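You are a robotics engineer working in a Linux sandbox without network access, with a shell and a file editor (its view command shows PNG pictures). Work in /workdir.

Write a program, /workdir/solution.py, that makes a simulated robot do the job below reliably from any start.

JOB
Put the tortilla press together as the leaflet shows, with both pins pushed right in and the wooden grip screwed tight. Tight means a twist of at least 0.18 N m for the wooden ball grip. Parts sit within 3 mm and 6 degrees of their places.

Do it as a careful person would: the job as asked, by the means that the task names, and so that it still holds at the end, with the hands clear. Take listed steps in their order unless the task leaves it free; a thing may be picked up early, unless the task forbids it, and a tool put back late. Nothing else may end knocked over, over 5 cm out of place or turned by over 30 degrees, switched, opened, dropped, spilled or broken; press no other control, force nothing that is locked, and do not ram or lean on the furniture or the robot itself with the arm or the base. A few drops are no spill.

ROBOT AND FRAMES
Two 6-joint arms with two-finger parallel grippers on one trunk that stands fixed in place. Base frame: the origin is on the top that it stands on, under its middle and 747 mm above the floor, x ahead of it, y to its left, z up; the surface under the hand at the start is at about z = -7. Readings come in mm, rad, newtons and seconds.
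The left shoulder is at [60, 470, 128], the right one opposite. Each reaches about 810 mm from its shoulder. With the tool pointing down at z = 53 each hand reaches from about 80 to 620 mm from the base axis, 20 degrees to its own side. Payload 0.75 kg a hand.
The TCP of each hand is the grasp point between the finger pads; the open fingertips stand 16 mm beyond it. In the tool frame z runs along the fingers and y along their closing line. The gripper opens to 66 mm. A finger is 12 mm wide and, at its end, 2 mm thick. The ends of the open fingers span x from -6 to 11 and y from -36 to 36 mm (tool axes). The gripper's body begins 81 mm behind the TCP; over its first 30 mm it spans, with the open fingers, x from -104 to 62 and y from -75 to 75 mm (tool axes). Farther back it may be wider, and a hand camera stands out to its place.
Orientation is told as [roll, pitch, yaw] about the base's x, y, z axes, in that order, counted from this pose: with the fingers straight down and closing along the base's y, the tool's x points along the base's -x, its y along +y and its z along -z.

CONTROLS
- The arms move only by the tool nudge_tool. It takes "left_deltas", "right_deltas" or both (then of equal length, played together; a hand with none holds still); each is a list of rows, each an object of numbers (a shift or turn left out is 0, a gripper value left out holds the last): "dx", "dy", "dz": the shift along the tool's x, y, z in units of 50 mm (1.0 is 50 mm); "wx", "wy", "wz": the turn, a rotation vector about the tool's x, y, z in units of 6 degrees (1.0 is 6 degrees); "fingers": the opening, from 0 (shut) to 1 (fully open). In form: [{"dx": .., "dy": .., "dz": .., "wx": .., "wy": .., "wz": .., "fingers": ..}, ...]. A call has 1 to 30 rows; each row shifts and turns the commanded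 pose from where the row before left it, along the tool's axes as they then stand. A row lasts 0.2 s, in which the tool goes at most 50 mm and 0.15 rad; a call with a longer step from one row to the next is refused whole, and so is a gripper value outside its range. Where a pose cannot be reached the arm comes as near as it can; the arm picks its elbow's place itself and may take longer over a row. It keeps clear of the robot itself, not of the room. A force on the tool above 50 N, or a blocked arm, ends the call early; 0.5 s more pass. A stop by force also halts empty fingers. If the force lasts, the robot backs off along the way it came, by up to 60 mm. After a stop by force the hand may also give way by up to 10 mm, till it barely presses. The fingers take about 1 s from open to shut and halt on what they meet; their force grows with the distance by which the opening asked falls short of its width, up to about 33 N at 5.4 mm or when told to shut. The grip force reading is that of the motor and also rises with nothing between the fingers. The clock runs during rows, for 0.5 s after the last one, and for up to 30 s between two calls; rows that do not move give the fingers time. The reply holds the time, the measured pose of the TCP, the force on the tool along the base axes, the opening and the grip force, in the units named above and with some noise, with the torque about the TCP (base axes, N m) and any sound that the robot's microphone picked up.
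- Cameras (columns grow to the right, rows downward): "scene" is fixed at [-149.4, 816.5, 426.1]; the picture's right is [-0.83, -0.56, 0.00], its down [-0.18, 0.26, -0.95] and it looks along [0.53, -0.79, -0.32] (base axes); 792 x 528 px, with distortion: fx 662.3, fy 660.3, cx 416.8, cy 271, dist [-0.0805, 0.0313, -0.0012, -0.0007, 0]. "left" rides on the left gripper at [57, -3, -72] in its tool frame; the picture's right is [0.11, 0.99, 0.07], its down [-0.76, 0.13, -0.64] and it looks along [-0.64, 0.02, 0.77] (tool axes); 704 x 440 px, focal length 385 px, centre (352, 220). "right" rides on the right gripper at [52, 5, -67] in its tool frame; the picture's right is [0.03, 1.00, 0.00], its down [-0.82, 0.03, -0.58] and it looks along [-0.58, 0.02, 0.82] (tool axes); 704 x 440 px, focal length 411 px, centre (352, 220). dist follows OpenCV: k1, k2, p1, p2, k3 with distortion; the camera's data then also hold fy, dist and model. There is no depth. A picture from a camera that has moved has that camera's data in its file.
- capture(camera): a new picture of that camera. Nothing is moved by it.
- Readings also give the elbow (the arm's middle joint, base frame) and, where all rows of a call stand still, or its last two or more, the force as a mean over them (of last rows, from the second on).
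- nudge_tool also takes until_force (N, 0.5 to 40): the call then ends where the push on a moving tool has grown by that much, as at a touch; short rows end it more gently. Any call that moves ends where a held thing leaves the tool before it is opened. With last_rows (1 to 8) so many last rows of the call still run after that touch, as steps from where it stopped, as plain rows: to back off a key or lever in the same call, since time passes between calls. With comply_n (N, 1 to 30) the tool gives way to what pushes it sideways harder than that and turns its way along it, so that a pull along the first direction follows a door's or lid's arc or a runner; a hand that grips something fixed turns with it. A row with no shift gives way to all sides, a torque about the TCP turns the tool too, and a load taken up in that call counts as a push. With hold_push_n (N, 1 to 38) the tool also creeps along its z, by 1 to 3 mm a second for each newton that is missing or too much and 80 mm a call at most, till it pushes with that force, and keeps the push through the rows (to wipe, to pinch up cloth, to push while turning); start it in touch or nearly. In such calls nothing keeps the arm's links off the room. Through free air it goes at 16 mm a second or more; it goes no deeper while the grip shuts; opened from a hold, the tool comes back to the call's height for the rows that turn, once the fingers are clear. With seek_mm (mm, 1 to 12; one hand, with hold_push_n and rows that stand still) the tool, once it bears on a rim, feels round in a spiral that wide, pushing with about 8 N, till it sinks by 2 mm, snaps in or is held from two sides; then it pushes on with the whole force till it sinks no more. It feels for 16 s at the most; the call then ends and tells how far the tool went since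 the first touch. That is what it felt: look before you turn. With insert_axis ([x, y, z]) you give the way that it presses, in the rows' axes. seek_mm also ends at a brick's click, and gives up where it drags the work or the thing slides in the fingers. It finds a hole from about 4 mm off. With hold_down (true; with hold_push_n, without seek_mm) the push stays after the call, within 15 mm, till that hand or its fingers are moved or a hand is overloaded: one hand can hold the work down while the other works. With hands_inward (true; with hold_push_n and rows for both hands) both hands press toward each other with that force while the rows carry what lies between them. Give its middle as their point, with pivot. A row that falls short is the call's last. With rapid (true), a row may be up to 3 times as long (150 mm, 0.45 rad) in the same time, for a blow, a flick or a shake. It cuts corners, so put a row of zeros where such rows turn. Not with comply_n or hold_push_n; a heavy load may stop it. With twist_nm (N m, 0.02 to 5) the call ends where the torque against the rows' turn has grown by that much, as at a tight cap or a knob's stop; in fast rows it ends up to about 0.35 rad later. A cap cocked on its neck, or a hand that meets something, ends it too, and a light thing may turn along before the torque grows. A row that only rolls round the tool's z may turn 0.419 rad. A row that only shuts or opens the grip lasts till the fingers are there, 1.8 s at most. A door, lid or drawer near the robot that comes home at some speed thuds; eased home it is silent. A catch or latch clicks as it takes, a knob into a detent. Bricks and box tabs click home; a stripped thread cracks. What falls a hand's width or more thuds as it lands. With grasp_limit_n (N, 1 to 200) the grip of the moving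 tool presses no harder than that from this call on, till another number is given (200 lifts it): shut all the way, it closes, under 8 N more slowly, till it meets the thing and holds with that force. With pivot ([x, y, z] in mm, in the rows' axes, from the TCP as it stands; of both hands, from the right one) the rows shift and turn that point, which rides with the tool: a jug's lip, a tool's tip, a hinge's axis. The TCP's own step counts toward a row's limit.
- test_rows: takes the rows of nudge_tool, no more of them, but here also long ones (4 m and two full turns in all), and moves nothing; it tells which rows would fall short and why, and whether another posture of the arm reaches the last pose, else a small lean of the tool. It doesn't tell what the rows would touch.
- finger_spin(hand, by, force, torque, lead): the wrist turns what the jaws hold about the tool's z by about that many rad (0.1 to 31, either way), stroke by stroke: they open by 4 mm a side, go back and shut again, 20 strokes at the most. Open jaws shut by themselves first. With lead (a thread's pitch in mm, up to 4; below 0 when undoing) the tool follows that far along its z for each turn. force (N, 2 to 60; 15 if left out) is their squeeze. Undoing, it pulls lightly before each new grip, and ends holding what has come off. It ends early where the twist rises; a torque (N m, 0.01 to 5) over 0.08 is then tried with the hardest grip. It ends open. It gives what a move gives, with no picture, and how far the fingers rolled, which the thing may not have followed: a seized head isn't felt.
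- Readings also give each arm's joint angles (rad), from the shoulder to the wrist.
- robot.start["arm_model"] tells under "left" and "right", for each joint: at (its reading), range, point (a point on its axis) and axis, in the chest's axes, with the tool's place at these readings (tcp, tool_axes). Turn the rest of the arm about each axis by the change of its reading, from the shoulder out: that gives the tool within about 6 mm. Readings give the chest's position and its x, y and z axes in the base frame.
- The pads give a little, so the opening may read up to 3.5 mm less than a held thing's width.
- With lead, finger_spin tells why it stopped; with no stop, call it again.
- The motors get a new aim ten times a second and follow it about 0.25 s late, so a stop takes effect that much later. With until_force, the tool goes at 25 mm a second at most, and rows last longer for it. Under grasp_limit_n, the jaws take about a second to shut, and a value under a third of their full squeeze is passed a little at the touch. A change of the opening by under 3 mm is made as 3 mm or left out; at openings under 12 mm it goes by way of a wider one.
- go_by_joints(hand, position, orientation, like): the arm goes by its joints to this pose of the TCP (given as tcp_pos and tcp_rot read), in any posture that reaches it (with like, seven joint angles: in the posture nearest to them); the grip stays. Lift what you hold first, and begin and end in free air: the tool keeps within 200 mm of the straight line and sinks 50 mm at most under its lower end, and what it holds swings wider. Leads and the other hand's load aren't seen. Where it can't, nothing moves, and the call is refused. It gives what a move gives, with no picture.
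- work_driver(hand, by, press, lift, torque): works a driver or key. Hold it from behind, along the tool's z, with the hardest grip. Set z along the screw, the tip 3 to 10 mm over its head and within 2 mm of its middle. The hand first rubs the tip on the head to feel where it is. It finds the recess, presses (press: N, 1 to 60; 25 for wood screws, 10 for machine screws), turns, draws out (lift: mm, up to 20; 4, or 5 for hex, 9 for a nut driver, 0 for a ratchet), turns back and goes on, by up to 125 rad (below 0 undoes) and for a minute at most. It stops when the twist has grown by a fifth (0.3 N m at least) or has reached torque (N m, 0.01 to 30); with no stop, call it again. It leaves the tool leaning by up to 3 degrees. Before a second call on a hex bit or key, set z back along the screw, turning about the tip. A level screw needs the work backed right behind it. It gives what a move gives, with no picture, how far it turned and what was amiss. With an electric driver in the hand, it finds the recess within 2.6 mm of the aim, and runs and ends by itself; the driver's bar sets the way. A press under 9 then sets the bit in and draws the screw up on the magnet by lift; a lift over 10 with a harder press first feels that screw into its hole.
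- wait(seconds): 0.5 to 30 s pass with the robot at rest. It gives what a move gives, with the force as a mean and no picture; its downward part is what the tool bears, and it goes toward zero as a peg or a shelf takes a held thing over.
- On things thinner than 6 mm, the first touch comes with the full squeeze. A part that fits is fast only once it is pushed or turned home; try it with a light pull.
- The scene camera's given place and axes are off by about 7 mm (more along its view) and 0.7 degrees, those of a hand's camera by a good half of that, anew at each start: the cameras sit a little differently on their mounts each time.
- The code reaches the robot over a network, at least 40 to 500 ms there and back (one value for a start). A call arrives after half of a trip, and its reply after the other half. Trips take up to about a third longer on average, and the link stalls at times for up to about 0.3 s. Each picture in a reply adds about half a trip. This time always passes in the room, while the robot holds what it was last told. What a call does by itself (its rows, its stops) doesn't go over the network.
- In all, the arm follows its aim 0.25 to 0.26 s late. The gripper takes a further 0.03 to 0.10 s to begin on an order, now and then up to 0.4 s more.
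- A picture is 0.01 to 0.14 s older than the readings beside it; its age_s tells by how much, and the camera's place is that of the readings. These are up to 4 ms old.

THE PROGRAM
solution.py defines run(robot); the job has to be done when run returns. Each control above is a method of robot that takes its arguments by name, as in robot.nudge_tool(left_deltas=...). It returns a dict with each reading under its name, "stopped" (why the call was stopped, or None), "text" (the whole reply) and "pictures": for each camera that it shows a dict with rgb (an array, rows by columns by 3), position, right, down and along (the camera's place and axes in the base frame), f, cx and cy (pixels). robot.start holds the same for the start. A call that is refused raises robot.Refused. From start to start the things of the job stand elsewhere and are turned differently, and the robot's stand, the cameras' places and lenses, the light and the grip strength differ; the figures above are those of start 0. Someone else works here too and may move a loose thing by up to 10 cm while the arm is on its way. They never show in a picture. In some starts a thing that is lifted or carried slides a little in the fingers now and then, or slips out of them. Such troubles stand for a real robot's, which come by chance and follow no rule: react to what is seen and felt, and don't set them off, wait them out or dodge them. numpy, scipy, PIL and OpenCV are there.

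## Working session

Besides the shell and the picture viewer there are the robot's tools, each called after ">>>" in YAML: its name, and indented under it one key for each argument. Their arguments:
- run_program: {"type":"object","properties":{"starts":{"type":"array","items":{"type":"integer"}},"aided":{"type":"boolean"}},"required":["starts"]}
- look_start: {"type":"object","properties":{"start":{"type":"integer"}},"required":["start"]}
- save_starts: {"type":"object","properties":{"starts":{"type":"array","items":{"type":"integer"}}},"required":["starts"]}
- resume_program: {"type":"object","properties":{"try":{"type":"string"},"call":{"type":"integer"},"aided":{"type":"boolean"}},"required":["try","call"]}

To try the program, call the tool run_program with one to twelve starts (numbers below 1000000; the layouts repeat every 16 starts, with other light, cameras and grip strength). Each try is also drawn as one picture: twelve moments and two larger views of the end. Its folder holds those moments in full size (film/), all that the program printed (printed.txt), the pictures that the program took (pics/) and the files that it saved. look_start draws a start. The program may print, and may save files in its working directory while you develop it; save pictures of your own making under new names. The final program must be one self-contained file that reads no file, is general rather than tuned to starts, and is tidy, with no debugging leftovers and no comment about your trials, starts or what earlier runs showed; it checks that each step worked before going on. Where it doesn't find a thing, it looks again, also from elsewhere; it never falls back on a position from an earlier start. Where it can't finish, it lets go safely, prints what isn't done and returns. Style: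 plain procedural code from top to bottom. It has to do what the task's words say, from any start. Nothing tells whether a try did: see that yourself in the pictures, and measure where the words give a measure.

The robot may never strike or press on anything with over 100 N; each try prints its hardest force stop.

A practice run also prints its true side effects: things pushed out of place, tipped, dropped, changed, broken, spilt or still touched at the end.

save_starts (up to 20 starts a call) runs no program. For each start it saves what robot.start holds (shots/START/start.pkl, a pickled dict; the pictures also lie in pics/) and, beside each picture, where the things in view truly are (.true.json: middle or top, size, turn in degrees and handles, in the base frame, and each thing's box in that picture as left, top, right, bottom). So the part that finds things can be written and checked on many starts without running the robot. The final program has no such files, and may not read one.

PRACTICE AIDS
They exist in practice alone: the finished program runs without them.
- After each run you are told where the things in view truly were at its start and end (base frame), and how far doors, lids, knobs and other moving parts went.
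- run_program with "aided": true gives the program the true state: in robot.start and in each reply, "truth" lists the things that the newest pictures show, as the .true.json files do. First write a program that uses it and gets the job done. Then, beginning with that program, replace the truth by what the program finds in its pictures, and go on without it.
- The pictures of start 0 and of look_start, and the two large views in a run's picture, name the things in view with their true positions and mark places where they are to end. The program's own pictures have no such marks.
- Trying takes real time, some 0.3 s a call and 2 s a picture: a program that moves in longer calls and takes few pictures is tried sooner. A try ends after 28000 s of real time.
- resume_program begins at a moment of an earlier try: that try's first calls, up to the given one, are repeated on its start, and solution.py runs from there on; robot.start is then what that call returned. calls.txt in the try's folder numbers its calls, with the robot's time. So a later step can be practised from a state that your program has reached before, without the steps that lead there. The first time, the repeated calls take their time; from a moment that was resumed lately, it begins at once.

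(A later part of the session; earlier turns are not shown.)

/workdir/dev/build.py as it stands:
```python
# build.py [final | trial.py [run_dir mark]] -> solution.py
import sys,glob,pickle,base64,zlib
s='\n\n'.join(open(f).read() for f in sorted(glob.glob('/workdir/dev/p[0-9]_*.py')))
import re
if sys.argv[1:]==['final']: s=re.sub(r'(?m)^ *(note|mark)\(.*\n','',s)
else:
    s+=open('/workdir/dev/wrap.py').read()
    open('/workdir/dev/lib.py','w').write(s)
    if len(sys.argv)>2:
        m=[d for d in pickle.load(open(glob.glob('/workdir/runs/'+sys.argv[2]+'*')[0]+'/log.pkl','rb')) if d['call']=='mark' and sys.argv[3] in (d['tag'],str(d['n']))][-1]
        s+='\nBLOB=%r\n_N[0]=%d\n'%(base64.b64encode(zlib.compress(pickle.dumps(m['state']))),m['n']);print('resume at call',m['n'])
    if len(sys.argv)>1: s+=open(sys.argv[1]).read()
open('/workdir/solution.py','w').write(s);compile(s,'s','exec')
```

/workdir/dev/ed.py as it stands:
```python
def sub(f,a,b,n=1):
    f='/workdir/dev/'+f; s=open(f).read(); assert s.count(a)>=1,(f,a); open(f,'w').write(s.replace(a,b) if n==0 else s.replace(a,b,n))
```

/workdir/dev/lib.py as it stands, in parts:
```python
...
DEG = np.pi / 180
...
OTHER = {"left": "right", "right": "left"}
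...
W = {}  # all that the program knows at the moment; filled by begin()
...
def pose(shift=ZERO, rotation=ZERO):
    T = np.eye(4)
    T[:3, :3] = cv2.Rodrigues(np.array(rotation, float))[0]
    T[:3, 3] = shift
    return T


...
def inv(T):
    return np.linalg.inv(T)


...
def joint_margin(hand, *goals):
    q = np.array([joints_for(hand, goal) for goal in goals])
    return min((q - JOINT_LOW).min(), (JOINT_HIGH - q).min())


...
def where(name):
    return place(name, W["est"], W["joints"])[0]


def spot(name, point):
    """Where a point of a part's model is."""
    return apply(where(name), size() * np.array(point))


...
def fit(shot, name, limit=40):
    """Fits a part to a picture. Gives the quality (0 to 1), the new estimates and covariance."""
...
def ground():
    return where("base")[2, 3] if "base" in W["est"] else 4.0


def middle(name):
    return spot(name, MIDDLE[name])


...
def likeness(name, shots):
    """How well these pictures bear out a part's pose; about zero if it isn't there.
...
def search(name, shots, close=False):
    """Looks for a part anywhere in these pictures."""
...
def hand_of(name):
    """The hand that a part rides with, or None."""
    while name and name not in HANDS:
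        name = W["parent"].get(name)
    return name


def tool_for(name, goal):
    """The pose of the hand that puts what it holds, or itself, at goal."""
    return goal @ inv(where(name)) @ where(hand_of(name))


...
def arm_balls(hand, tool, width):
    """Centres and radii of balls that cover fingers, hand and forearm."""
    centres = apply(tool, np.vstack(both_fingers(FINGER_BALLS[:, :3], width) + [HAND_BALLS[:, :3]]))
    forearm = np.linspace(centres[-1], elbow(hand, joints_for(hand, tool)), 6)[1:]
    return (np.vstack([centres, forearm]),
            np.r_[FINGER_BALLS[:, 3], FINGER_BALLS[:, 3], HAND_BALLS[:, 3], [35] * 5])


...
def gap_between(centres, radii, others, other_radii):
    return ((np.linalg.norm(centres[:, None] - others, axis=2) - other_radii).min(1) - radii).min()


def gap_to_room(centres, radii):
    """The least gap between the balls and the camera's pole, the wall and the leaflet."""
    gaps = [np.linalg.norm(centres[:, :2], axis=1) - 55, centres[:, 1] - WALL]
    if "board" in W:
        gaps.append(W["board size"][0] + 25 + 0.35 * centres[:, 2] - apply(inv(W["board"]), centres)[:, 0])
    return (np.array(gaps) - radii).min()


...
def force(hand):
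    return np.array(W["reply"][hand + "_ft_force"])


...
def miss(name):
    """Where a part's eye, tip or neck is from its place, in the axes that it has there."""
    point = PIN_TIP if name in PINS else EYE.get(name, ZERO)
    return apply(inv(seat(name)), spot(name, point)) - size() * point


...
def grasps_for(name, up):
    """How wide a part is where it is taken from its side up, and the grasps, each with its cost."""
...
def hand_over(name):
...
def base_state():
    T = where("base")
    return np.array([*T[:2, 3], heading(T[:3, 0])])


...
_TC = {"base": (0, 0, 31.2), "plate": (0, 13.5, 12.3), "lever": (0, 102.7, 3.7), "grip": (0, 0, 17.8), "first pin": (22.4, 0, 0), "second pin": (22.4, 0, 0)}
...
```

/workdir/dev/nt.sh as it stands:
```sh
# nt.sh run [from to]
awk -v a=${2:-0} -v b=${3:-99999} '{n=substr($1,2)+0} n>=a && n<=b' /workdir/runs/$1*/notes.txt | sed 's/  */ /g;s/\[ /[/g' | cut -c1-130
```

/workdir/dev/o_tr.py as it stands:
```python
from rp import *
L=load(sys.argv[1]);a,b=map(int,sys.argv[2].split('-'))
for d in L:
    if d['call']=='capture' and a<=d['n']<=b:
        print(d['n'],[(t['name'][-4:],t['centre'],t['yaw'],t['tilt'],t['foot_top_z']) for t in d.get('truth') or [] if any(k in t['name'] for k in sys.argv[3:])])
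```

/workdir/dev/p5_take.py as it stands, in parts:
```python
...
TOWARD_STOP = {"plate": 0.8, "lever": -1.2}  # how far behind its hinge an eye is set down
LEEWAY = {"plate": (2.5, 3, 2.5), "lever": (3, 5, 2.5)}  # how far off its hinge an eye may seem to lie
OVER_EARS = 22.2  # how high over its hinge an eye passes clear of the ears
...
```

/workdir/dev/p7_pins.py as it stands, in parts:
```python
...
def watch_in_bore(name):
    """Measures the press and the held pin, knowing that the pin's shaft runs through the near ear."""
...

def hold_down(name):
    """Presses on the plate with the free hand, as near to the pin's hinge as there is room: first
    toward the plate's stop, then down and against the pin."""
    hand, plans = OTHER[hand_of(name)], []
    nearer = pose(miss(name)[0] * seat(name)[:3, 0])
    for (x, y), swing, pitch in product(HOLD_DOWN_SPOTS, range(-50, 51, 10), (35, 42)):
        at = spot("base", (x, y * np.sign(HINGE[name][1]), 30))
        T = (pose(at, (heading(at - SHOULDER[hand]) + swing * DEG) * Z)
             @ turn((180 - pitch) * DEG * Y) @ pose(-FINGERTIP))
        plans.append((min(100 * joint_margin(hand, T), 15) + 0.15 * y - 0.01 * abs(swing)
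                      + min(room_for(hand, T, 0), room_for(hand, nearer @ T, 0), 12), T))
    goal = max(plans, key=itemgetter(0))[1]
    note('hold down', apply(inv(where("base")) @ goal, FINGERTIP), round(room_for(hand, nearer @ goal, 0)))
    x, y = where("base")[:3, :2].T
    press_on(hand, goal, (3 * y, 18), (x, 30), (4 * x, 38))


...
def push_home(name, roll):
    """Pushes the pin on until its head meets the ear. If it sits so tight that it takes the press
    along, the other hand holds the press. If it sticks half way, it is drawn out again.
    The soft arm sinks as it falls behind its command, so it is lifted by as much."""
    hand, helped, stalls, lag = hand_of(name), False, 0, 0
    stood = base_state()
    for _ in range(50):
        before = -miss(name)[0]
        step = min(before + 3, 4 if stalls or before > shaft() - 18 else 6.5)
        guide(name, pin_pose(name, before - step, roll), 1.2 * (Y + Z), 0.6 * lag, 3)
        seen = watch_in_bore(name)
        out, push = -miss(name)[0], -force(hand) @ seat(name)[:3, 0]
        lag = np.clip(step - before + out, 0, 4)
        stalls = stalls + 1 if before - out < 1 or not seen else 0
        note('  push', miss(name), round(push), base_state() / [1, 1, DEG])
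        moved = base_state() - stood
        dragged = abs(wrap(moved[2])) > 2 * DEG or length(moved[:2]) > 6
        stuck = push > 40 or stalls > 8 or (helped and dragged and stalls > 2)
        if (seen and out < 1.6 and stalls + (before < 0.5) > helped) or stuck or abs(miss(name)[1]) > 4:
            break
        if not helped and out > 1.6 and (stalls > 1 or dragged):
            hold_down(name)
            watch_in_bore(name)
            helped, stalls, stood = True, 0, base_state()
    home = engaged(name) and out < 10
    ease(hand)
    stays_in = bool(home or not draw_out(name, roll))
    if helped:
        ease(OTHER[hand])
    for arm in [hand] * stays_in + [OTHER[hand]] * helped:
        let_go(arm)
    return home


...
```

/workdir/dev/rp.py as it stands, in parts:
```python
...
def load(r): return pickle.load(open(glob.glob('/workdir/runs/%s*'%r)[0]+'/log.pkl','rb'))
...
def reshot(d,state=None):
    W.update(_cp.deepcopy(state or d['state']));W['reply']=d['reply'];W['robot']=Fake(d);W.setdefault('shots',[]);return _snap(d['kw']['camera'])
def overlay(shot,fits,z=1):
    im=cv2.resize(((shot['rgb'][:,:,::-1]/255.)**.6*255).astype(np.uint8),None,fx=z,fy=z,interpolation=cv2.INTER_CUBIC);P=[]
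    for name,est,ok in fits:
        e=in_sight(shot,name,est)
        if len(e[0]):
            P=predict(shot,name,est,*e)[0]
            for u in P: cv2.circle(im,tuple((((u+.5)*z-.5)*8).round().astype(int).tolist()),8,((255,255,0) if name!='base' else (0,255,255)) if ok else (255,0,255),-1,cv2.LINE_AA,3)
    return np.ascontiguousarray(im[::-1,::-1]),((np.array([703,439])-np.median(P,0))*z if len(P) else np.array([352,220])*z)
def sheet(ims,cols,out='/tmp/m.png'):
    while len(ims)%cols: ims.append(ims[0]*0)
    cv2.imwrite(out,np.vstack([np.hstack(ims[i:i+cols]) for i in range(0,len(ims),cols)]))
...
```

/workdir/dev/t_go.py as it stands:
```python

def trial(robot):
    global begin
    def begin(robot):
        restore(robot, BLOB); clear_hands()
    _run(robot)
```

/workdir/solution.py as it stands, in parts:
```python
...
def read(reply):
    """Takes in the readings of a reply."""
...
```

```bash
cd /workdir/dev; sleep 200; tail -4 /tmp/a.txt | cut -c1-400; sh nt.sh 045_start106 60 80 | grep lever;  python3 o_tr.py 045_start106 66-80 lever base| awk '{k=$0; sub(/^[0-9]+ /,"",k); if(k!=p) print; p=k}'; cat > /tmp/t1.py <<'E'
import sys;sys.path.insert(0,'/workdir/dev')
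from rp import *
cv2.setNumThreads(1); lib.see=_see
L=load(sys.argv[1]); caps=[d for d in L if d['call']=='capture']; n=int(sys.argv[2])
def tr(n): return ([t for d in [L[0]['start']]+[c for c in caps if c['n']<=n] for t in d.get('truth') or [] if 'lever' in t['name']])[-1]
shots=[reshot(d) for d in [d for d in caps if d['n']<=n][-4:]]; t=tr(n)
ok=search('lever',shots,True)
print(n,ok,spot('lever',_TC['lever'])-t['centre'],where('lever')[2,:3].round(2).tolist(),'L %.0f'%likeness('lever',shots),middle('lever')[2]-ground(),[round(fit(s,'lever')[0],2) for s in shots])
sheet([overlay(s,[('lever',W['est'],1)])[0] for s in shots],2)
E
python3 /tmp/t1.py 045_start106 77
```

```text
115 wide err 7 yaw -1 up 1.0 L 23 T3 | 174 err 9 yaw 0 up 1.0 L 22
124 wide err 7 yaw -0 up 1.0 L 13 T0 | 40 err 1 yaw -0 up 1.0 L 19 | 146 err 4 yaw -0 up 1.0 L 18 | 307 err 4 yaw 0 up 1.0 L 22
140 wide err 4 yaw -0 up 1.0 L 9 T0 | 40 err 4 yaw 0 up 1.0 L 13 | 204 err 6 yaw -0 up 1.0 L 13 | 366 err 6 yaw 0 up 1.0 L 12
156 wide err 5 yaw -0 up 1.0 L 11 T0 | 40 err 5 yaw 0 up 1.0 L 17 | 441 err 7 yaw -0 up 1.0 L 18 | 625 err 7 yaw -0 up 1.0 L 18 | 678 err 8 yaw -0 up 1.0 L 19
[77] located lever True [-2.3 0.1 5.6] [-0. -0. 1.] [0.45, 0.57, 0.05, 0.04]
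67 [('base', [338.0, 78.0, 42.0], -89.0, 0, [10.0, 75.0]), ('ever', [358.0, -130.0, 27.0], -99.0, 2, [9.0, 44.0])]
75 [('base', [338.0, 78.0, 42.0], -89.0, 0, [10.0, 75.0]), ('ever', [357.0, -160.0, 23.0], -97.0, 0, [10.0, 36.0])]
77 True [-3.  28.6  2.6] [-0.02, -0.05, 1.0] L 8 12.755383727287986 [0.44, 0.56, 0.05, 0.04]
```

View /tmp/m.png

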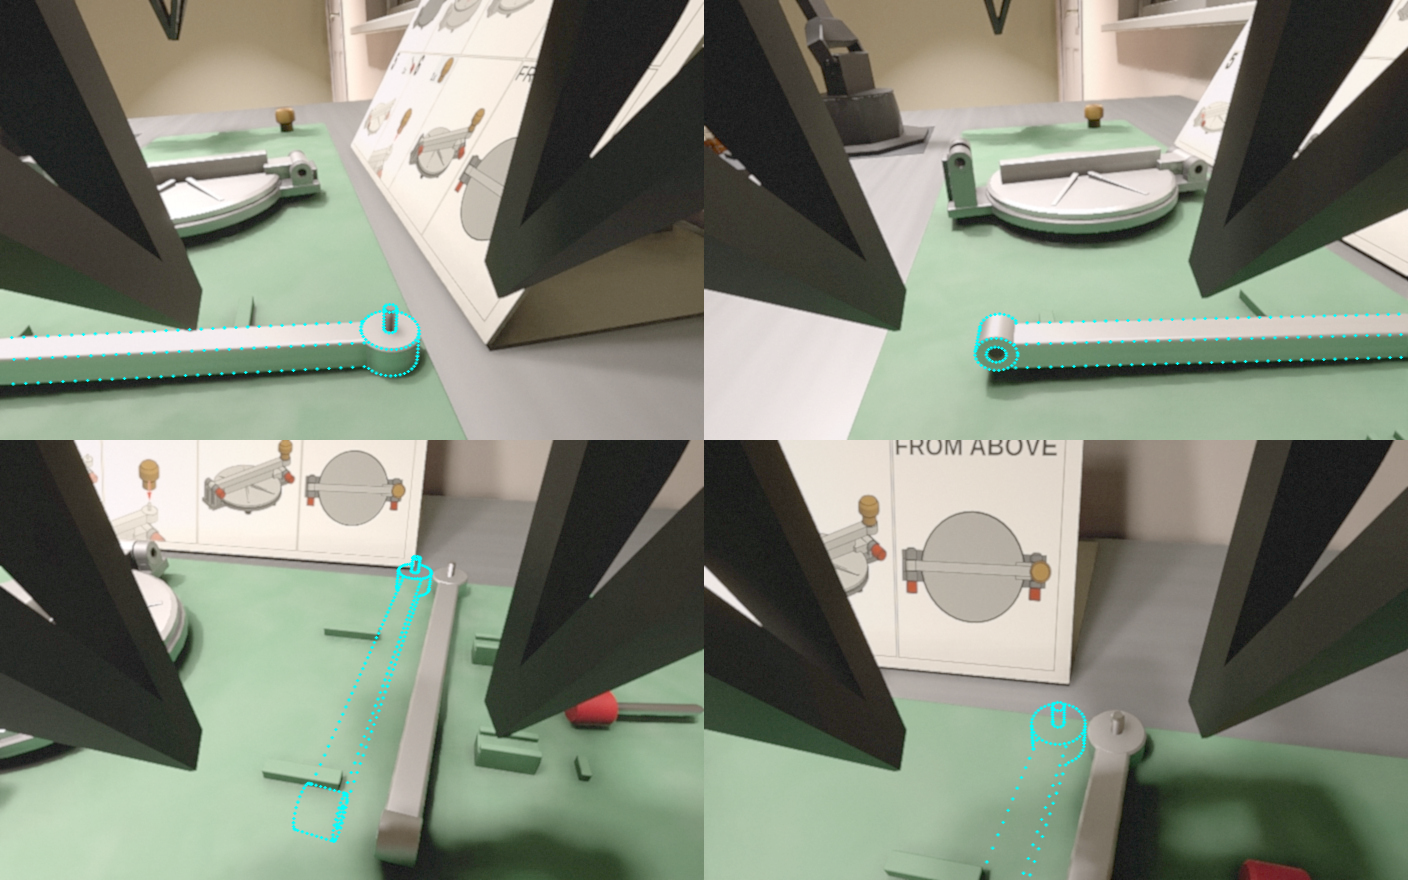

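```bash
cd /workdir/dev; python3 - <<'E'
from ed import sub
sub('p7_pins.py','''    hand, helped, stalls, lag = hand_of(name), False, 0, 0
''','''    hand, presses, stalls, lag = hand_of(name), 0, 0, 0
''')
sub('p7_pins.py','''        stuck = push > 40 or''','''        helped = presses > 0
        stuck = push > 40 or''')
sub('p7_pins.py','''        if not helped and out > 1.6 and (stalls > 1 or dragged):
            hold_down(name)
            watch_in_bore(name)
            helped, stalls, stood = True, 0, base_state()
''','''        unheld = not helped or (presses == 1 and force(OTHER[hand])[2] < 15)
        if unheld and out > 1.6 and (stalls > 1 or dragged):
            hold_down(name, 38 - 4 * presses)
            watch_in_bore(name)
            presses, stalls, stood = presses + 1, 0, base_state()
''')
sub('p7_pins.py','def hold_down(name):','def hold_down(name, newtons):')
sub('p7_pins.py','(4 * x, 38))','(4 * x, newtons))')
sub('p5_take.py','"lever": (3, 5, 2.5)','"lever": (3, 3.5, 2.5)')
E
python3 build.py t_go.py 049_start137 611; head -5 ../runs/049_start137/calls.txt
```

```text
resume at call 611
1 1.8 s nudge_tool
2 1.9 s capture
3 4.4 s nudge_tool
4 4.5 s capture
5 6.1 s nudge_tool
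```

```bash
cd /workdir/dev; python3 - <<'E'
from ed import sub
sub('p7_pins.py','''        helped = presses > 0
        stuck = push > 40 or stalls > 8 or (helped and dragged and stalls > 2)
        if (seen and out < 1.6 and stalls + (before < 0.5) > helped) or stuck or abs(miss(name)[1]) > 4:
''','''        stuck = push > 40 or stalls > 8 or (presses and dragged and stalls > 2)
        if (seen and out < 1.6 and stalls + (before < 0.5) > bool(presses)) or stuck or abs(miss(name)[1]) > 4:
''')
sub('p7_pins.py','unheld = not helped or','unheld = not presses or')
sub('p7_pins.py','''    if helped:
''','''    if presses:
''')
sub('p7_pins.py','[OTHER[hand]] * helped','[OTHER[hand]] * bool(presses)')
E
grep -n helped p*.py; python3 build.py t_go.py 049_start137 611
```

```text
resume at call 611
```

>>> resume_program:
  try: "049_start137"
  call: 611
  aided: true

```text
start 137: the program ran to its end; ended at 1578 s after 389 calls; force stops 0; side effects: none; picture: runs/050_start137/film.png
truly, at the start (base frame, mm): tortilla press base middle [274.0, -59.0, 40.0], turned -93.0 degrees; press top plate middle [243.0, 132.0, 21.0], turned -118.0 degrees; hinge pin middle [341.0, -281.0, 18.0], turned -8.0 degrees; press lever middle [319.0, -216.0, 28.0], turned 103.0 degrees; hinge pin middle [391.0, -363.0, 18.0], turned 20.0 degrees; wooden ball grip middle [147.0, 276.0, 27.0], turned 23.0 degrees; window sash middle [641.0, 589.0, 574.0], turned to 0.0 degrees (shut 0.0, open 80.0); green drying board middle [276.0, -60.0, 12.0], turned -78.0 degrees
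truly, at the end (base frame, mm): tortilla press base middle [212.0, 14.0, 40.0], turned -105.0 degrees; press top plate middle [225.0, 10.0, 41.0], turned -105.0 degrees; hinge pin middle [116.0, 29.0, 63.0], turned -104.0 degrees; press lever middle [218.0, 14.0, 66.0], turned -105.0 degrees; hinge pin middle [303.0, -20.0, 38.0], turned -106.0 degrees; wooden ball grip middle [313.0, -11.0, 86.0], turned -115.0 degrees; green drying board middle [281.0, -57.0, 12.0], turned -77.0 degrees
truly, parts that move: window sash turns from 0 (shut) to 80 (open) degrees: 0 at the start, 0 to 0 on the way, 0 at the end
Setback: the lever has slipped from the fingers.
The tortilla press is put together.
```

```bash
cd /workdir/dev; sh nt.sh 050_start137 | cut -c1-130 | grep -v 'located base\|lies plate\|base known\|  push\|] push' | head -40
```

```text
[636] located lever True [2.1 0.6 -4.9] [-0.7 0. -0.7] [0.36, 0.45, 0.43, 0.35]
[645] closed on lever 1.30 [0.4 0.4 0.4]
[647] == lever held t=1023
[648] ! stopped in row 6 (right hand): the held thing left the tool; the commanded pose is now the measured one
[648] == setback t=1026
[670] located lever True [0.3 -6.4 -108.4] [-1. 0. -0.] [0.38, 0.43, 0.47, 0.42]
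[678] located lever True [-0.8 0.6 -0.3] [-1. 0. 0.] [0.42, 0.47, 0.36, 0.37]
[686] closed on lever 0.50 [-0.9 0.6 -0.1]
[688] == lever held t=1130
[704] closed on lever 1.70 [-0. -0.2 -0.8]
[708] == handed over t=1157
[714] not seen 714 base 0.00
[717] not seen 717 base 0.00
[722] not seen 722 base 0.00
[722] between [-0.2 -0.6 9.4]
[728] set down [-0.9 -0.6 1.8] [0.1 -2.2 -0.7]
[729] at stop [-0.9 -0.7 1.7] [5.3 -2. 0. ]
[734] lies lever 20 [-0.7 0. 0.1] [0.1 0.4 0.8]
[734] == lever t=1191
[740] located second pin True [7.7 3.8 -2.7] [-0. -0. 1.] [0.22, 0.26]
[749] blocked (7, 7) [0.7 -0.8 4.2] [-7.4 -3.8 10.6]
[760] blocked (2.5, 2.5) [0. 0.2 5.5] [-6.4 -2.7 10.3]
[776] blocked (-2.5, 9) [-0.1 2.1 6.3] [7.3 7.5 2.6]
[789] blocked (9, -2.5) [-0.4 0.4 5.8] [-5.5 -4.4 15.4]
[791] closed on second pin -1.40 [3.5 -5.7 4.5]
[793] == second pin held t=1268
[810] entered [5.4 -0.3 1.7]
[822] hold down [-34.7 -43.7 29.8] 17
[830] pressing [-2.6 0.4 0.1] [0.8 0.7 33.6]
[855] checked second pin [-0.3 -0.2 0.2]
[855] == second pin t=1336
[861] lies lever 21 [1.4 -1. -0.2] [0.1 -4.3 1.5]
[865] located grip True [9.2 -15.8 -3.7] [0. -0. 1.] [0.48, 0.49]
[875] closed on grip -1.30 [-0.4 0.2 -0.1]
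[877] == grip held t=1379
[895] on stud [0.2 0.2 3.8] [0.1 1.8] [-1.5 0. 31.6]
[895] == on stud t=1397
[900] stroke True [0.3 0.2 2.7] [222.3 15. -106.5]
[915] stroke True [0.5 0.5 2. ] [222.4 15. -106.5]
[921] stroke True [0.6 0.8 1.1] [222.3 14.9 -106.4]
```

```bash
cd /workdir/dev; cat p8_grip.py; sed -n '/^def line_up/,$p' p6_slide.py
```

```text
# ---------------------------------------------------------------- the grip

STROKE_END = 2.3  # how far the wrist rolls to either side
TIGHT = 0.18  # N m


def lower_on_stud():
    hand, top = hand_of("grip"), size() * (STUD_TOP[2] - BOSS_TOP)
    roll = joints_for(hand, tool_for("grip", seat("grip")))[5]
    bring("grip", pose((top + 12) * Z, roll * Z))
    for _ in range(6):
        move("grip", raised(seat("grip"), top + 6), 5)
        settle("grip", raised(seat("grip"), top + 4), ZERO, (1.5, 1.5, 2), 6)
        watch("grip", both=True)
        settle("grip", raised(seat("grip"), top + 2), ZERO, (0.7, 0.7, 1.5))
        for height in (top - 2, top - 5, top - 8):
            settle("grip", raised(seat("grip"), height), ZERO, (0.8, 0.8, 1.2), 2)
        seen = watch("grip", 0.8, 0.04, True)
        note('on stud', miss("grip"), where("grip")[:2, 2] / DEG, W["est"]["grip"][:3, 3])
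        if seen and engaged("grip", 3):
            return
    raise Setback("the grip doesn't go on the stud")


def roll_wrist(hand, by, step=0.4, **options):
    count = max(1, int(np.ceil(abs(by) / step)))
    W["aim"][hand] = W["aim"][hand] + by * np.r_[ZERO, Z]
    return nudge(hand, [{"wz": float(by / count / (6 * DEG))}] * count, **options)


def twist(hand):
    """The greatest torque against the wrist as it rolls on a little."""
    torque = 0
    for _ in range(6):
        roll_wrist(hand, 0.02)
        torque = max(torque, -where(hand)[:3, 2] @ W["reply"][hand + "_ft_torque"])
        if torque > 2.3 * TIGHT:
            break
    return torque


def tighten(hand, idle):
    """Squeezes harder by steps until the twist is well over the mark. The pads slip before the
    thread can come to harm."""
    for squeeze in (17, 24, 200, 200):
        fingers(hand, 0, grasp_limit_n=squeeze)
        torque = twist(hand) - idle
        note('twist', squeeze, round(torque, 2), round(idle, 2))
        if torque > 1.6 * TIGHT or (squeeze > 17 and torque < 0.3 * TIGHT):
            break
    return torque


def grip_on_stud(hand):
    """Measures how far down the grip has come, with the fingers open round it."""
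    loosen("grip", (0.4, 0.4, 1.5), 0.02)
    loosen("lever", 0.3, (0.003, 0, 0.015))
    loosen("base", (1, 1, 0), 0.01 * Z)
    for eye in (OTHER[hand], hand):
        shot = snap(eye)
        if [see(shot, part) for part in ("base", "lever", "grip")][-1]:
            return engaged("grip")
    return False


def screw_tight():
    """Turns the grip down stroke by stroke, with a light squeeze, and then tightens it."""
    hand, idle, torque = hand_of("grip"), None, 0
    fingers(hand, 0, grasp_limit_n=12)
    del W["held"][hand]
    attach("grip", "lever")
    for _ in range(14):
        free = roll_wrist(hand, STROKE_END - W["joints"][hand][5], 0.2, twist_nm=0.1)
        if idle is not None and (not free or miss("grip")[2] < 0.5):
            torque = tighten(hand, idle)
        fingers(hand, 52)
        roll_wrist(hand, -STROKE_END - 0.4 - W["joints"][hand][5])
        if not grip_on_stud(hand):
            break
        note('stroke', free, miss("grip"), base_state() / [1, 1, DEG])
        if torque > 1.25 * TIGHT and miss("grip")[2] < 1.8:
            let_go(hand)
            return
        if idle is None:
            roll_wrist(hand, 0.05)
            idle = twist(hand)
        settle(hand, where("grip") @ pose(30 * size() * Z), ZERO, (1, 1, 2), 6)
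        fingers(hand, 0, grasp_limit_n=12)
    raise Setback("the grip doesn't screw tight")


def screw_grip():
    take("grip")
    if not engaged("grip"):
        lower_on_stud()
    mark('on stud')
    screw_tight()
def line_up():
    """Takes up the play of the hinges, so that plate and lever lie along the middle of the base."""
    for within in (1.7, 1.7, 1.9, 2.1, 2.3, 2.3):
        inspect_press("right")
        if not (straighten("lever", 6) or straighten("plate", within) or straighten("lever", within)):
            return
    raise Setback("the plate and the lever don't stay in line")
```

```bash
cd /workdir/dev; cat > /tmp/t2.py <<'E'
import sys;sys.path.insert(0,'/workdir/dev')
from rp import *
import inspect
L=load('049_start137'); m=[d for d in L if d['call']=='mark' and d['n']==686][0]; d=[d for d in L if d['call']=='capture' and d['n']==686][0]
class Stop(Exception): pass
for roll in (90,135,-135,180):
  for k in (0,3):
    reshot(d,m['state'])
    up=np.array([np.sin(roll*DEG),0,np.cos(roll*DEG)])
    w,g=grasps_for('lever',up); W['est']['lever']=inv(g[k][1])
    def mv(*a):
        f=sys._getframe(1).f_locals; T=f['goal']; tools={f['giver']:tool_for('lever',T),f['hand']:T@f['hold']}
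        print(roll,k,w,'score %.1f'%max(p[0] for p in f['plans']),[round(float(joint_margin(a,t)),2) for a,t in tools.items()],'gap %.0f'%gap_between(*arm_balls('right',tools['right'],40),*arm_balls('left',tools['left'],40)),[round(gap_to_room(*arm_balls(a,t@pose(-70*Z),40))) for a,t in tools.items()],[t[:3,2].round(1).tolist() for t in tools.values()]); raise Stop
    lib.move=mv
    try: hand_over('lever')
    except Stop: pass
E
python3 /tmp/t2.py
```

```text
90 0 13 score 5.7 [0.43, 0.75] gap 17 [68, 71] [[-0.5, 0.6, -0.6], [0.4, -0.4, -0.8]]
90 3 13 score 5.2 [0.34, 0.75] gap 9 [119, 71] [[-0.5, 0.6, -0.6], [0.4, -0.4, -0.8]]
135 0 18.2 score 6.0 [0.43, 0.8] gap 12 [19, 147] [[-0.6, 0.8, 0.2], [0.1, -0.5, -0.8]]
135 3 18.2 score 5.7 [0.44, 0.61] gap 10 [71, 103] [[0.7, 0.7, 0.2], [-0.1, -1.0, 0.2]]
-135 0 18.2 score 6.0 [0.37, 0.66] gap 12 [51, 181] [[0.7, 0.6, 0.4], [-0.1, -0.5, -0.9]]
-135 3 18.2 score 5.7 [0.7, 0.64] gap 8 [137, 101] [[-0.5, 0.7, -0.5], [0.0, -1.0, -0.0]]
180 0 13 score 6.1 [0.63, 0.65] gap 16 [117, 124] [[-0.0, 1.0, 0.0], [0.0, -1.0, 0.0]]
180 3 13 score 6.3 [0.62, 0.64] gap 15 [92, 101] [[0.0, 1.0, 0.0], [0.0, -1.0, -0.0]]
```

```bash
cd /workdir/dev; cat > lint.py <<'E'
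import ast,re,collections,builtins
s=open('/workdir/solution.py').read(); t=ast.parse(s)
loads=collections.Counter(n.id for n in ast.walk(t) if isinstance(n,ast.Name) and isinstance(n.ctx,ast.Load))
top=set()
for n in t.body:
    if isinstance(n,(ast.FunctionDef,ast.ClassDef)): names=[n.name]
    elif isinstance(n,(ast.Import,ast.ImportFrom)): names=[(a.asname or a.name) for a in n.names]
    else: names=[m.id for m in ast.walk(n) if isinstance(m,ast.Name) and isinstance(m.ctx,ast.Store)]
    for k in names:
        if k in top and isinstance(n,ast.FunctionDef): print('twice',k)
        top.add(k)
        if not loads[k]: print('unused',k)
for f in t.body:
    if isinstance(f,ast.FunctionDef):
        st={n.id for n in ast.walk(f) if isinstance(n,ast.Name) and isinstance(n.ctx,ast.Store)}|{n.arg for n in ast.walk(f) if isinstance(n,ast.arg)}|{n.name for n in ast.walk(f) if isinstance(n,(ast.ExceptHandler,ast.FunctionDef)) and n is not f}
        ld={n.id for n in ast.walk(f) if isinstance(n,ast.Name) and isinstance(n.ctx,ast.Load)}
        for k in st-ld-{'_',None}: print('unused local',f.name,k)
        for k in ld-st-top-set(dir(builtins)): print('undefined',f.name,k)
        sh=st&top
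        if sh: print('shadows',f.name,sh)
        if f.end_lineno-f.lineno>40: print('long',f.name,f.end_lineno-f.lineno)
for i,l in enumerate(s.split('\n'),1):
    if len(l)>110: print('wide',i,len(l))
print(len(s.split('\n')),'lines')
E
python3 build.py final; python3 lint.py; sed -n 1,135p ../solution.py
```

```text
unused HAND_BODY
unused run
shadows box {'i'}
shadows cone {'i'}
shadows both_fingers {'opening'}
shadows outline {'i'}
shadows chain {'hand', 'i'}
shadows solve_arm {'hand'}
shadows joints_for {'hand'}
shadows joint_margin {'hand'}
shadows place {'name'}
shadows where {'name'}
shadows spot {'name'}
shadows corrected {'name'}
shadows loosen {'name'}
shadows assume {'name'}
shadows attach {'name'}
shadows read {'hand'}
shadows opening {'hand'}
shadows begin {'hand'}
shadows snap {'hand', 'fingers'}
shadows behind {'name'}
shadows in_sight {'hand', 'name'}
shadows predict {'name'}
shadows likely_changes {'name'}
shadows fit {'name'}
shadows see {'name'}
shadows middle {'name'}
shadows learn_colours {'hand'}
shadows footprint {'name'}
shadows resting {'name'}
shadows mistaken {'end', 'name'}
shadows outline_matches {'i', 'name'}
shadows likeness {'name'}
shadows try_pose {'name'}
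unused local search cov
shadows search {'i', 'name'}
shadows hand_of {'name'}
shadows tool_for {'name'}
shadows part_points {'name'}
shadows obstacles {'name'}
shadows in_the_way_of {'hand', 'name'}
shadows elbow {'hand'}
shadows arm_balls {'hand'}
shadows other_arm {'hand'}
shadows room_for {'hand'}
shadows nudge {'hand', 'i', 'name'}
shadows way {'hand'}
shadows move_joints {'hand'}
shadows move {'hand', 'name'}
shadows guide {'name'}
shadows force {'hand'}
shadows levers {'hand'}
shadows settle {'hand', 'miss', 'name'}
shadows bear {'hand'}
shadows ease {'hand'}
shadows route {'hand'}
shadows travel {'hand', 'name'}
shadows fingers {'hand'}
shadows press_on {'hand'}
shadows view_pose {'hand'}
shadows aim_camera {'hand', 'name'}
shadows look {'hand'}
shadows park {'hand'}
shadows wide_look {'hand'}
shadows glimpse {'name'}
shadows survey {'hand', 'name'}
shadows look_around {'hand', 'name'}
shadows locate {'hand', 'name', 'end'}
shadows seat {'name'}
shadows miss {'name'}
shadows between_ears {'name'}
shadows engaged {'name'}
shadows grasps_for {'name'}
shadows strain {'hand'}
shadows close_on {'hand', 'name'}
shadows loosen_in_hand {'name'}
shadows note_held {'hand', 'name'}
shadows see_held {'name'}
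shadows upright {'name'}
shadows taker {'hand', 'name'}
shadows worker {'hand', 'name'}
shadows hand_over {'hand', 'name'}
shadows take {'hand', 'name'}
shadows let_go {'hand', 'name'}
shadows see_again {'name'}
shadows watch {'hand', 'name'}
shadows look_on {'hand', 'name'}
shadows bring {'name'}
shadows lower_between_ears {'name'}
shadows set_down {'hand', 'name'}
shadows lies_right {'name'}
shadows on_top {'name'}
shadows inspect_press {'hand', 'name'}
shadows lay {'hand', 'name'}
shadows awkwardness {'name'}
shadows drawbacks {'name'}
shadows best_slide {'i'}
shadows plan_slide {'hand', 'name', 'end'}
shadows steady_board {'hand', 'i'}
shadows slide_base {'hand', 'name'}
shadows make_room {'name'}
shadows straighten {'hand', 'name'}
shadows pin_pose {'name'}
shadows feed {'name'}
shadows enter_hinge {'name'}
shadows watch_in_bore {'name'}
shadows hold_down {'hand', 'name'}
shadows draw_out {'name'}
shadows push_home {'hand', 'name'}
shadows check_pin {'hand', 'name'}
shadows set_pin {'hand', 'name'}
shadows lower_on_stud {'hand'}
shadows roll_wrist {'hand'}
shadows twist {'hand'}
shadows tighten {'hand'}
shadows grip_on_stud {'hand'}
shadows screw_tight {'hand'}
shadows set_aside {'hand', 'name'}
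shadows clear_hands {'hand', 'name'}
shadows next_step {'name'}
shadows run {'hand', 'name'}
wide 707 113
wide 1277 112
wide 1588 111
wide 1637 111
wide 1732 111
1956 lines
"""Puts the tortilla press together: top plate, pin, lever, pin, ball grip.

Edge models of the parts are fitted to the pictures of the hand cameras. One Kalman filter
holds the poses of the parts, their size and the errors of both arms and cameras.
Lengths are in mm and angles in rad; a pose is a 4 x 4 matrix in the robot's base frame.
"""
from itertools import product
from operator import itemgetter

import cv2
import numpy as np
from scipy.ndimage import find_objects, maximum_filter
from scipy.spatial import ConvexHull
from scipy.spatial.transform import Rotation

X, Y, Z = np.eye(3)
ZERO = np.zeros(3)
DEG = np.pi / 180
HANDS = ("left", "right")
OTHER = {"left": "right", "right": "left"}
SIDE = {"left": 1, "right": -1}
PINS = ("first pin", "second pin")
PARTS = ("base", "plate", "lever", "grip") + PINS
STEPS = ("plate", "first pin", "lever", "second pin", "grip")
OWNER = {"base": "right", "plate": "left", "lever": "right", "grip": "left",
         "first pin": "right", "second pin": "right"}
ATTEMPTS = 20

W = {}  # all that the program knows at the moment; filled by begin()


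class Setback(Exception):
    """A step hasn't worked, and has to be begun anew."""


# ---------------------------------------------------------------- poses

def unit(v):
    return v / (np.linalg.norm(v, axis=-1, keepdims=True) + 1e-12)


def length(v):
    return float(np.linalg.norm(v))


def wrap(angle):
    return (angle + np.pi) % (2 * np.pi) - np.pi


def heading(v):
    return np.arctan2(v[1], v[0])


def pose(shift=ZERO, rotation=ZERO):
    T = np.eye(4)
    T[:3, :3] = cv2.Rodrigues(np.array(rotation, float))[0]
    T[:3, 3] = shift
    return T


def turn(rotation):
    return pose(ZERO, rotation)


def inv(T):
    return np.linalg.inv(T)


def apply(T, points):
    return np.asarray(points) @ T[:3, :3].T + T[:3, 3]


def rotation_of(T):
    return Rotation.from_matrix(T[:3, :3]).as_rotvec()


def raised(T, height):
    return pose(height * Z) @ T


# ---------------------------------------------------------------- shapes of the parts
# A solid is (edges, planes). An edge row holds a point, its tangent, and for the contour of a
# round body its signed radius and taper. A plane row holds an outward normal and an offset.

def spread(a, b, gap):
    count = max(2, round(abs(b - a) / gap))
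    return a + (b - a) * (np.arange(count) + 0.5) / count


def line(a, b, gap):
    a, b = np.array(a, float), np.array(b, float)
    return np.array([[*(a + t * (b - a)), *unit(b - a), 0, 0]
                     for t in spread(0, 1, gap / length(b - a))])


def box(low, high, gap=3.0):
    low, high = np.array(low, float), np.array(high, float)
    corners = [np.where([i & 1, i & 2, i & 4], high, low) for i in range(8)]
    edges = [line(corners[i], corners[i | bit], gap)
             for i in range(8) for bit in (1, 2, 4) if not i & bit]
    return np.vstack(edges), np.vstack([np.c_[np.eye(3), high], np.c_[-np.eye(3), -low]])


def ring(axis, centre, radius, gap=2.0):
    angles = spread(0, 2 * np.pi, gap / radius)[:, None]
    out = np.cos(angles) * np.roll(axis, 1) + np.sin(angles) * np.roll(axis, 2)
    return np.c_[centre + radius * out, np.cross(axis, out), 0 * out[:, :2]], np.zeros((0, 4))


def cone(axis, centre, ends, radii, gap=2.0, rims=(0, 1)):
    centre = np.array(centre, float)
    taper = (radii[1] - radii[0]) / (ends[1] - ends[0])
    edges = [ring(axis, centre + axis * ends[i], radii[i], gap)[0] for i in rims]
    edges += [[[*(centre + axis * t), *axis, side * (radii[0] + taper * (t - ends[0])), taper]]
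              for t in spread(*ends, gap) for side in (1, -1)]
    facets = 48 if radii[0] > 30 else 16
    normals = ring(axis, ZERO, 1.0, 2 * np.pi / facets)[0][:, :3] - taper * axis
    offsets = normals @ (centre + axis * ends[0]) + radii[0] * np.cos(np.pi / facets)
    lids = [[*axis, centre @ axis + ends[1]], [*-axis, -centre @ axis - ends[0]]]
    return np.vstack(edges), np.vstack([np.c_[normals, offsets] / np.hypot(1, taper), lids])


def fillet(axis, centre, radius, tapers):
    """The contour of the rounded edge between two cones."""
    return np.array([[*centre, *axis, side * radius, taper]
                     for taper in spread(*tapers, 0.05) for side in (1, -1)]), np.zeros((0, 4))


def shape(*solids):
    return {"edges": np.vstack([edges for edges, _ in solids]),
            "hulls": [planes for _, planes in solids if len(planes)]}


# The base's y runs from its tall ears to its low ears; the pins go in from its +x side.
LOW_HINGE = np.array([0, 97.2, 28.6])
```

```bash
cd /workdir/dev; sed -i 's/        if sh: print/        if 0: print/' lint.py; sed -n 135,412p ../solution.py; for l in 707 1277 1588 1637 1732; do sed -n ${l}p ../solution.py; done
```

```text
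LOW_HINGE = np.array([0, 97.2, 28.6])
TALL_HINGE = np.array([0, -97.3, 53.6])
EAR_FACE = 23.1
KNUCKLE = np.array([0, 97.3, 8.9])
BAR_MIDDLE = np.array([0, 102.7, -2.15])
STUD_TOP = np.array([0, 201.9, 16.0])
PIN_TIP = np.array([54.1, 0, 0])
PIN_SHOULDER = 9.1
BOSS_TOP = 5.3
EYE = {"plate": KNUCKLE, "lever": ZERO}
HINGE = {"plate": LOW_HINGE, "lever": TALL_HINGE, "first pin": LOW_HINGE, "second pin": TALL_HINGE}


def base_shape():
    solids = [cone(Z, ZERO, (11.5, 18.7), (81, 81), 5),
              box((-22.8, 70, 10.2), (22.8, 111.8, 17.6)),
              box((-22.8, -111.8, 10.2), (22.8, -70, 17.6)),
              box((-14, 107.2, 16), (14, 111.3, 28.3)),
              box((-9.2, -111.4, 16), (9.2, -107.5, 53.2))]
    for hinge, inner in ((LOW_HINGE, 13.5), (TALL_HINGE, 8.7)):
        for a, b in ((inner, EAR_FACE), (-EAR_FACE, -inner)):
            edges, planes = cone(X, hinge, (a, b), (8.75, 8.75))
            solids.append((edges[edges[:, 2] > hinge[2] - 0.01], planes))
            edges, planes = box((a, hinge[1] - 8.75, 16), (b, hinge[1] + 8.75, hinge[2]), 2.5)
            solids.append((edges[edges[:, 5] > 0.5], planes))
        solids += [ring(X, hinge + x * X, 4.25, 1.2) for x in (EAR_FACE, inner)]
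        solids.append(cone(X, hinge, (-25.3, -EAR_FACE), (7.1, 7.1), rims=(0,)))
    return shape(*solids)


PIN_SHAPE = shape(cone(X, ZERO, (-9.1, -7.6), (7.5, 8.85)),
                  cone(X, ZERO, (-7.6, PIN_SHOULDER), (8.85, 8.85), 1.2, rims=(1,)),
                  cone(X, ZERO, (PIN_SHOULDER, 50.5), (3.02, 3.02), rims=()),
                  fillet(X, 50.5 * X, 3.02, (-0.15, -0.55)),
                  cone(X, ZERO, (50.5, PIN_TIP[0]), (3.02, 1.1), 1.2, rims=(1,)))
SHAPES = {
    "base": base_shape(),
    "plate": shape(cone(Z, ZERO, (0, 4.2), (79, 79), 5, rims=(1,)),
                   cone(Z, ZERO, (4.2, 6.8), (79, 76.4), 5, rims=(1,)),
                   box((-5.6, -65.7, 6.8), (5.6, 71.1, 24.2), 4),
                   box((-12, 67.6, 3.8), (12, 92, 14.2)),
                   cone(X, KNUCKLE, (-12.2, 12.2), (8.7, 8.7)),
                   ring(X, KNUCKLE + 12.2 * X, 4.1, 1.5), ring(X, KNUCKLE - 12.2 * X, 4.1, 1.5)),
    "lever": shape(box((-6.6, 5, -8.6), (6.6, 193, 4.3), 5),
                   cone(X, ZERO, (-7.6, 7.6), (8.7, 8.7)),
                   ring(X, 7.6 * X, 4.1, 1.5), ring(X, -7.6 * X, 4.1, 1.5),
                   cone(Z, STUD_TOP * Y, (-8.8, BOSS_TOP), (12.2, 12.2)),
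                   cone(Z, STUD_TOP * Y, (BOSS_TOP, STUD_TOP[2]), (2.6, 2.6), 1.5)),
    "grip": shape(cone(Z, ZERO, (0, 13.1), (10.6, 10.6)), ring(Z, ZERO, 3.8),
                  cone(Z, ZERO, (13.1, 17.2), (10.6, 15.8), rims=(1,)),
                  cone(Z, ZERO, (17.2, 29.3), (15.8, 15.8), rims=()),
                  cone(Z, ZERO, (29.3, 34.6), (15.8, 13))),
    "first pin": PIN_SHAPE,
    "second pin": PIN_SHAPE,
}

# One finger in the tool's axes, with y counted outward from its pad.
FINGER_EDGES = np.vstack([line((-2.6, 0.3, 13), (-14.7, 3.6, -21.7), 1.5),
                          line((-0.6, 0, 16.3), (5.7, 0, 16.5), 0.7),
                          line((9.3, 2.7, 13.3), (15, 15, -15.3), 1.3)])
FINGER_BODIES = (np.array([(-1.4, 0, 16.3), (6.5, 0, 16.5), (7, 1.5, 16), (-26, 6.6, -54),
                           (16.4, 17.8, -22), (16.4, 4, -22), (16, 24, -30), (-26, 34, -54)]),
                 np.array([(16, 6, -30), (16, 24, -30), (10, 32, -40), (-10, 44, -54),
                           (-24, 8, -54), (18, 26, -50), (18, 7, -50)]))
HAND_BODY = box((-104, -75, -130), (62, 75, -81), 25)


def both_fingers(points, opening):
    return [(points + opening / 2 * Y) * [1, side, 1] for side in (1, -1)]


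def outline(edges, eye):
    """The points and tangents of the edges, with the contours as they appear from eye."""
    points, tangents = edges[:, :3].copy(), edges[:, 3:6].copy()
    real = np.ones(len(edges), bool)
    i = np.flatnonzero(edges[:, 6])
    axis, radius, taper = tangents[i], edges[i, 6:7], edges[i, 7:8]
    along = ((eye - points[i]) * axis).sum(1, keepdims=True)
    across = eye - points[i] - along * axis
    cos = (abs(radius) + taper * along) / (np.linalg.norm(across, axis=1, keepdims=True) + 1e-9)
    real[i] = abs(cos[:, 0]) < 0.98
    cos, across = cos.clip(-1, 1), unit(across)
    out = cos * across + np.sign(radius) * np.sqrt(1 - cos ** 2) * np.cross(axis, across)
    points[i] += abs(radius) * out
    tangents[i] = axis + taper * out
    return points[real], tangents[real]


def hidden(hulls, eye, points, grow=-0.15):
    """Which points lie in or behind one of the convex hulls."""
    result = np.zeros(len(points), bool)
    for planes in hulls:
        rate = (points - eye) @ planes[:, :3].T
        rate[abs(rate) < 1e-9] = 1e-9
        t = (planes[:, 3] + grow - planes[:, :3] @ eye) / rate
        enter = np.where(rate < 0, t, 0).max(1, initial=0)
        result |= enter < np.where(rate > 0, t, 1).min(1, initial=1)
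    return result


# ---------------------------------------------------------------- the arms

SHOULDER = {hand: np.array([60, 470 * SIDE[hand], 128.0]) for hand in HANDS}
UPPER_ARM = np.array([59.55, 0, 300])
FOREARM = 300.0
HAND_LENGTH = 199.8
JOINT_LOW = np.array([-2.0, -0.8, 0.55, -2.9, 0.25, -2.95])
JOINT_HIGH = np.array([2.0, 1.17, 2.9, 2.9, 2.12, 2.95])
JOINT_SAG = np.array([0, 0.012, 0, 0, 0, 0])
JOINT_LAG = np.array([0.005, 0.0125, 0.0075, 0.004, 0.005, 0.006])


def chain(hand, q):
    """The tool's pose at these joint angles, and each joint's twist about the origin."""
    waist = turn(q[0] * Z)
    upper = waist @ turn(q[1] * Y)
    fore = upper @ pose(UPPER_ARM, q[2] * Y) @ turn(q[3] * Z)
    wrist = fore @ pose(FOREARM * Z, q[4] * Y)
    joints = ((waist, 2), (upper, 1), (upper @ pose(UPPER_ARM), 1), (fore, 2), (wrist, 1), (wrist, 2))
    points = np.array([T[:3, 3] for T, _ in joints]) + SHOULDER[hand]
    axes = np.array([T[:3, i] for T, i in joints])
    tool = pose(SHOULDER[hand]) @ wrist @ pose(HAND_LENGTH * Z, q[5] * Z)
    return tool, np.c_[np.cross(points, axes), axes].T


def solve_arm(hand, tool):
    """The joint angles for this pose; out of reach they leave the elbow straight."""
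    wrist = apply(tool, -HAND_LENGTH * Z) - SHOULDER[hand]
    upper, crook = length(UPPER_ARM), np.arctan2(UPPER_ARM[0], UPPER_ARM[2])
    cos = (wrist @ wrist - upper ** 2 - FOREARM ** 2) / (2 * upper * FOREARM)
    bend = np.arccos(np.clip(cos, -1, 1))
    lean = (np.arctan2(length(wrist[:2]), wrist[2]) - crook
            - np.arctan2(FOREARM * np.sin(bend), upper + FOREARM * np.cos(bend)))
    M = (turn(heading(wrist) * Z) @ turn((lean + bend + crook) * Y)).T @ tool
    return np.array([heading(wrist), lean, bend + crook, np.arctan2(M[1, 2], M[0, 2]),
                     np.arccos(np.clip(M[2, 2], -1, 1)), np.arctan2(M[2, 1], -M[2, 0])])


def joints_for(hand, goal):
    """The joint readings at which the tool truly is at goal."""
    est = W["est"]
    return solve_arm(hand, inv(est[hand + " foot"]) @ goal @ inv(est[hand])) - est[hand + " joints"]


def joint_margin(hand, *goals):
    q = np.array([joints_for(hand, goal) for goal in goals])
    return min((q - JOINT_LOW).min(), (JOINT_HIGH - q).min())


# ---------------------------------------------------------------- the filter

NODES = [hand + end for hand in HANDS for end in (" foot", " joints", "", " camera")] + list(PARTS)
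SLOT = {name: slice(6 * i, 6 * i + 6) for i, name in enumerate(NODES)}
STATES = 6 * len(NODES) + 1  # the last one is the size of the parts
WANDER = np.array([1.0, 1.0, 1.0, 0.004, 0.004, 0.004])  # what the joint offsets don't explain


def size():
    return W["est"]["size"]


def place(name, est, joints):
    """The pose of a node, and how each of the filter's states would twist it."""
    if name in HANDS:
        foot, basis = place(name + " foot", est, joints)
        tool, basis[:, SLOT[name + " joints"]] = chain(name, joints[name] + est[name + " joints"])
        T = foot @ tool
    elif W["parent"].get(name):
        T, basis = place(W["parent"][name], est, joints)
    else:
        T, basis = np.eye(4), np.zeros((6, STATES))
    T = T @ est[name]
    R = T[:3, :3]
    basis[:, SLOT[name]] = np.block([[R, np.cross(T[:3, 3], R.T).T], [0 * R, R]])
    return T, basis


def where(name):
    return place(name, W["est"], W["joints"])[0]


def spot(name, point):
    """Where a point of a part's model is."""
    return apply(where(name), size() * np.array(point))


def corrected(est, change):
    new = {"size": est["size"] * (1 + change[-1])}
    for name in est.keys() - {"size"}:
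        step = change[SLOT[name]]
        new[name] = est[name] + step if est[name].ndim == 1 else est[name] @ pose(step[:3], step[3:])
    return new


def loosen(name, shift, rotation):
    """Makes a pose less certain, along and about its own axes."""
    W["cov"][SLOT[name], SLOT[name]] += np.diag(np.r_[shift + ZERO, rotation + ZERO] ** 2)


def assume(name, value, shift, rotation, parent=None):
    W["est"][name], W["parent"][name] = value, parent
    W["cov"][SLOT[name], :] = W["cov"][:, SLOT[name]] = 0
    loosen(name, shift, rotation)


def attach(name, parent):
    """From now on the part rides with parent; with None it lies still."""
    T, before = place(name, W["est"], W["joints"])
    W["est"][name], W["parent"][name] = (inv(where(parent)) @ T if parent else T), parent
    after = place(name, W["est"], W["joints"])[1]
    change = np.eye(STATES)
    change[SLOT[name]] += np.linalg.solve(after[:, SLOT[name]], before - after)
    W["cov"] = change @ W["cov"] @ change.T


def weigh(jacobian, misfit, weight):
    """The change of the states, and their covariance, after these measurements."""
    cov = np.linalg.solve(np.eye(STATES) + W["cov"] @ (jacobian.T * weight) @ jacobian, W["cov"])
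    return cov @ (jacobian.T @ (weight * misfit)), (cov + cov.T) / 2


def read(reply):
    """Takes in the readings of a reply."""
    W["reply"] = reply
    for hand in HANDS:
        tool = pose(reply[hand + "_tcp_pos"],
                    Rotation.from_euler("xyz", reply[hand + "_tcp_rot"]).as_rotvec())
        q = solve_arm(hand, tool @ turn(np.pi * Y))
        keep = np.exp(-length(q - W["joints"].get(hand, q)) / 0.7 - 0.01)
        W["joints"] = {**W["joints"], hand: q}
        W["est"][hand] = pose(keep * W["est"][hand][:3, 3], keep * rotation_of(W["est"][hand]))
        W["cov"][SLOT[hand], :] *= keep
        W["cov"][:, SLOT[hand]] *= keep
        loosen(hand, *np.split(WANDER * np.sqrt(1 - keep ** 2), 2))
    return reply


def opening(hand):
    return W["reply"][hand + "_opening"]


def begin(robot):
    W.update(robot=robot, est={"size": 1.03}, parent={}, joints={}, colours={}, held={}, fitted=set(),
             cov=np.zeros((STATES, STATES)), rounds=0, lead={hand: -JOINT_SAG for hand in HANDS})
    W["cov"][-1, -1] = 0.04 ** 2
    for hand in HANDS:
        assume(hand + " foot", np.eye(4), 5, 0.003)
        assume(hand + " joints", np.array([0, 0, 0, 0, 0.02, 0]), 0.012, (0.035, 0.035, 0.045))
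        assume(hand, np.eye(4), WANDER[:3], WANDER[3:])
    read(robot.start)
    W["aim"] = dict(W["joints"])
    for hand in HANDS:
        picture = robot.start["pictures"][hand]
        axes = np.array([picture["right"], picture["down"], picture["along"]]).T
        mount = inv(chain(hand, W["joints"][hand])[0]) @ pose(picture["position"], rotation_of(axes))
        assume(hand + " camera", mount, (2.5, 2.5, 5), 0.005, hand)


# ---------------------------------------------------------------- seeing

CONTRASTS = np.array([[1 / 3, 1 / 3, 1 / 3], [-3, 3, 0], [0, 2, -2]], np.float32)
BINS = 8


def project(shot, camera, points):
    local = (points - camera[:3, 3]) @ camera[:3, :3]
    return local[..., :2] / np.maximum(local[..., 2:], 1) * shot["f"] + shot["centre"]


def sample(image, pixels):
    return cv2.remap(image, pixels.astype(np.float32), None, cv2.INTER_LINEAR)


def snap(hand):
    """A new picture of a hand's camera, with its edges worked out."""
    picture = W["robot"].capture(camera=hand)["pictures"][hand]
    shot = {"hand": hand, "joints": W["joints"], "opening": {h: opening(h) for h in HANDS},
            "f": picture["f"], "centre": np.array([picture["cx"], picture["cy"]]) - 0.5,
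    peaks = (scores > 0.3) & (scores == maximum_filter(scores, (7, 17, 17), mode=("wrap", "nearest", "nearest")))
                  *(gap_to_room(*arm_balls(arm, tool @ pose(-70 * Z), 40)) + 30 for arm, tool in tools.items()))
             if not (engaged(part) or (part in W["est"] and length((middle(part) - middle("base"))[:2]) < 70))]
HOLD_DOWN_SPOTS = ((-35, 44), (-45, 38), (-52, 14), (-52, -14))  # between the plate's ribs, y toward the hinge
        if (seen and out < 1.6 and stalls + (before < 0.5) > bool(presses)) or stuck or abs(miss(name)[1]) > 4:
```

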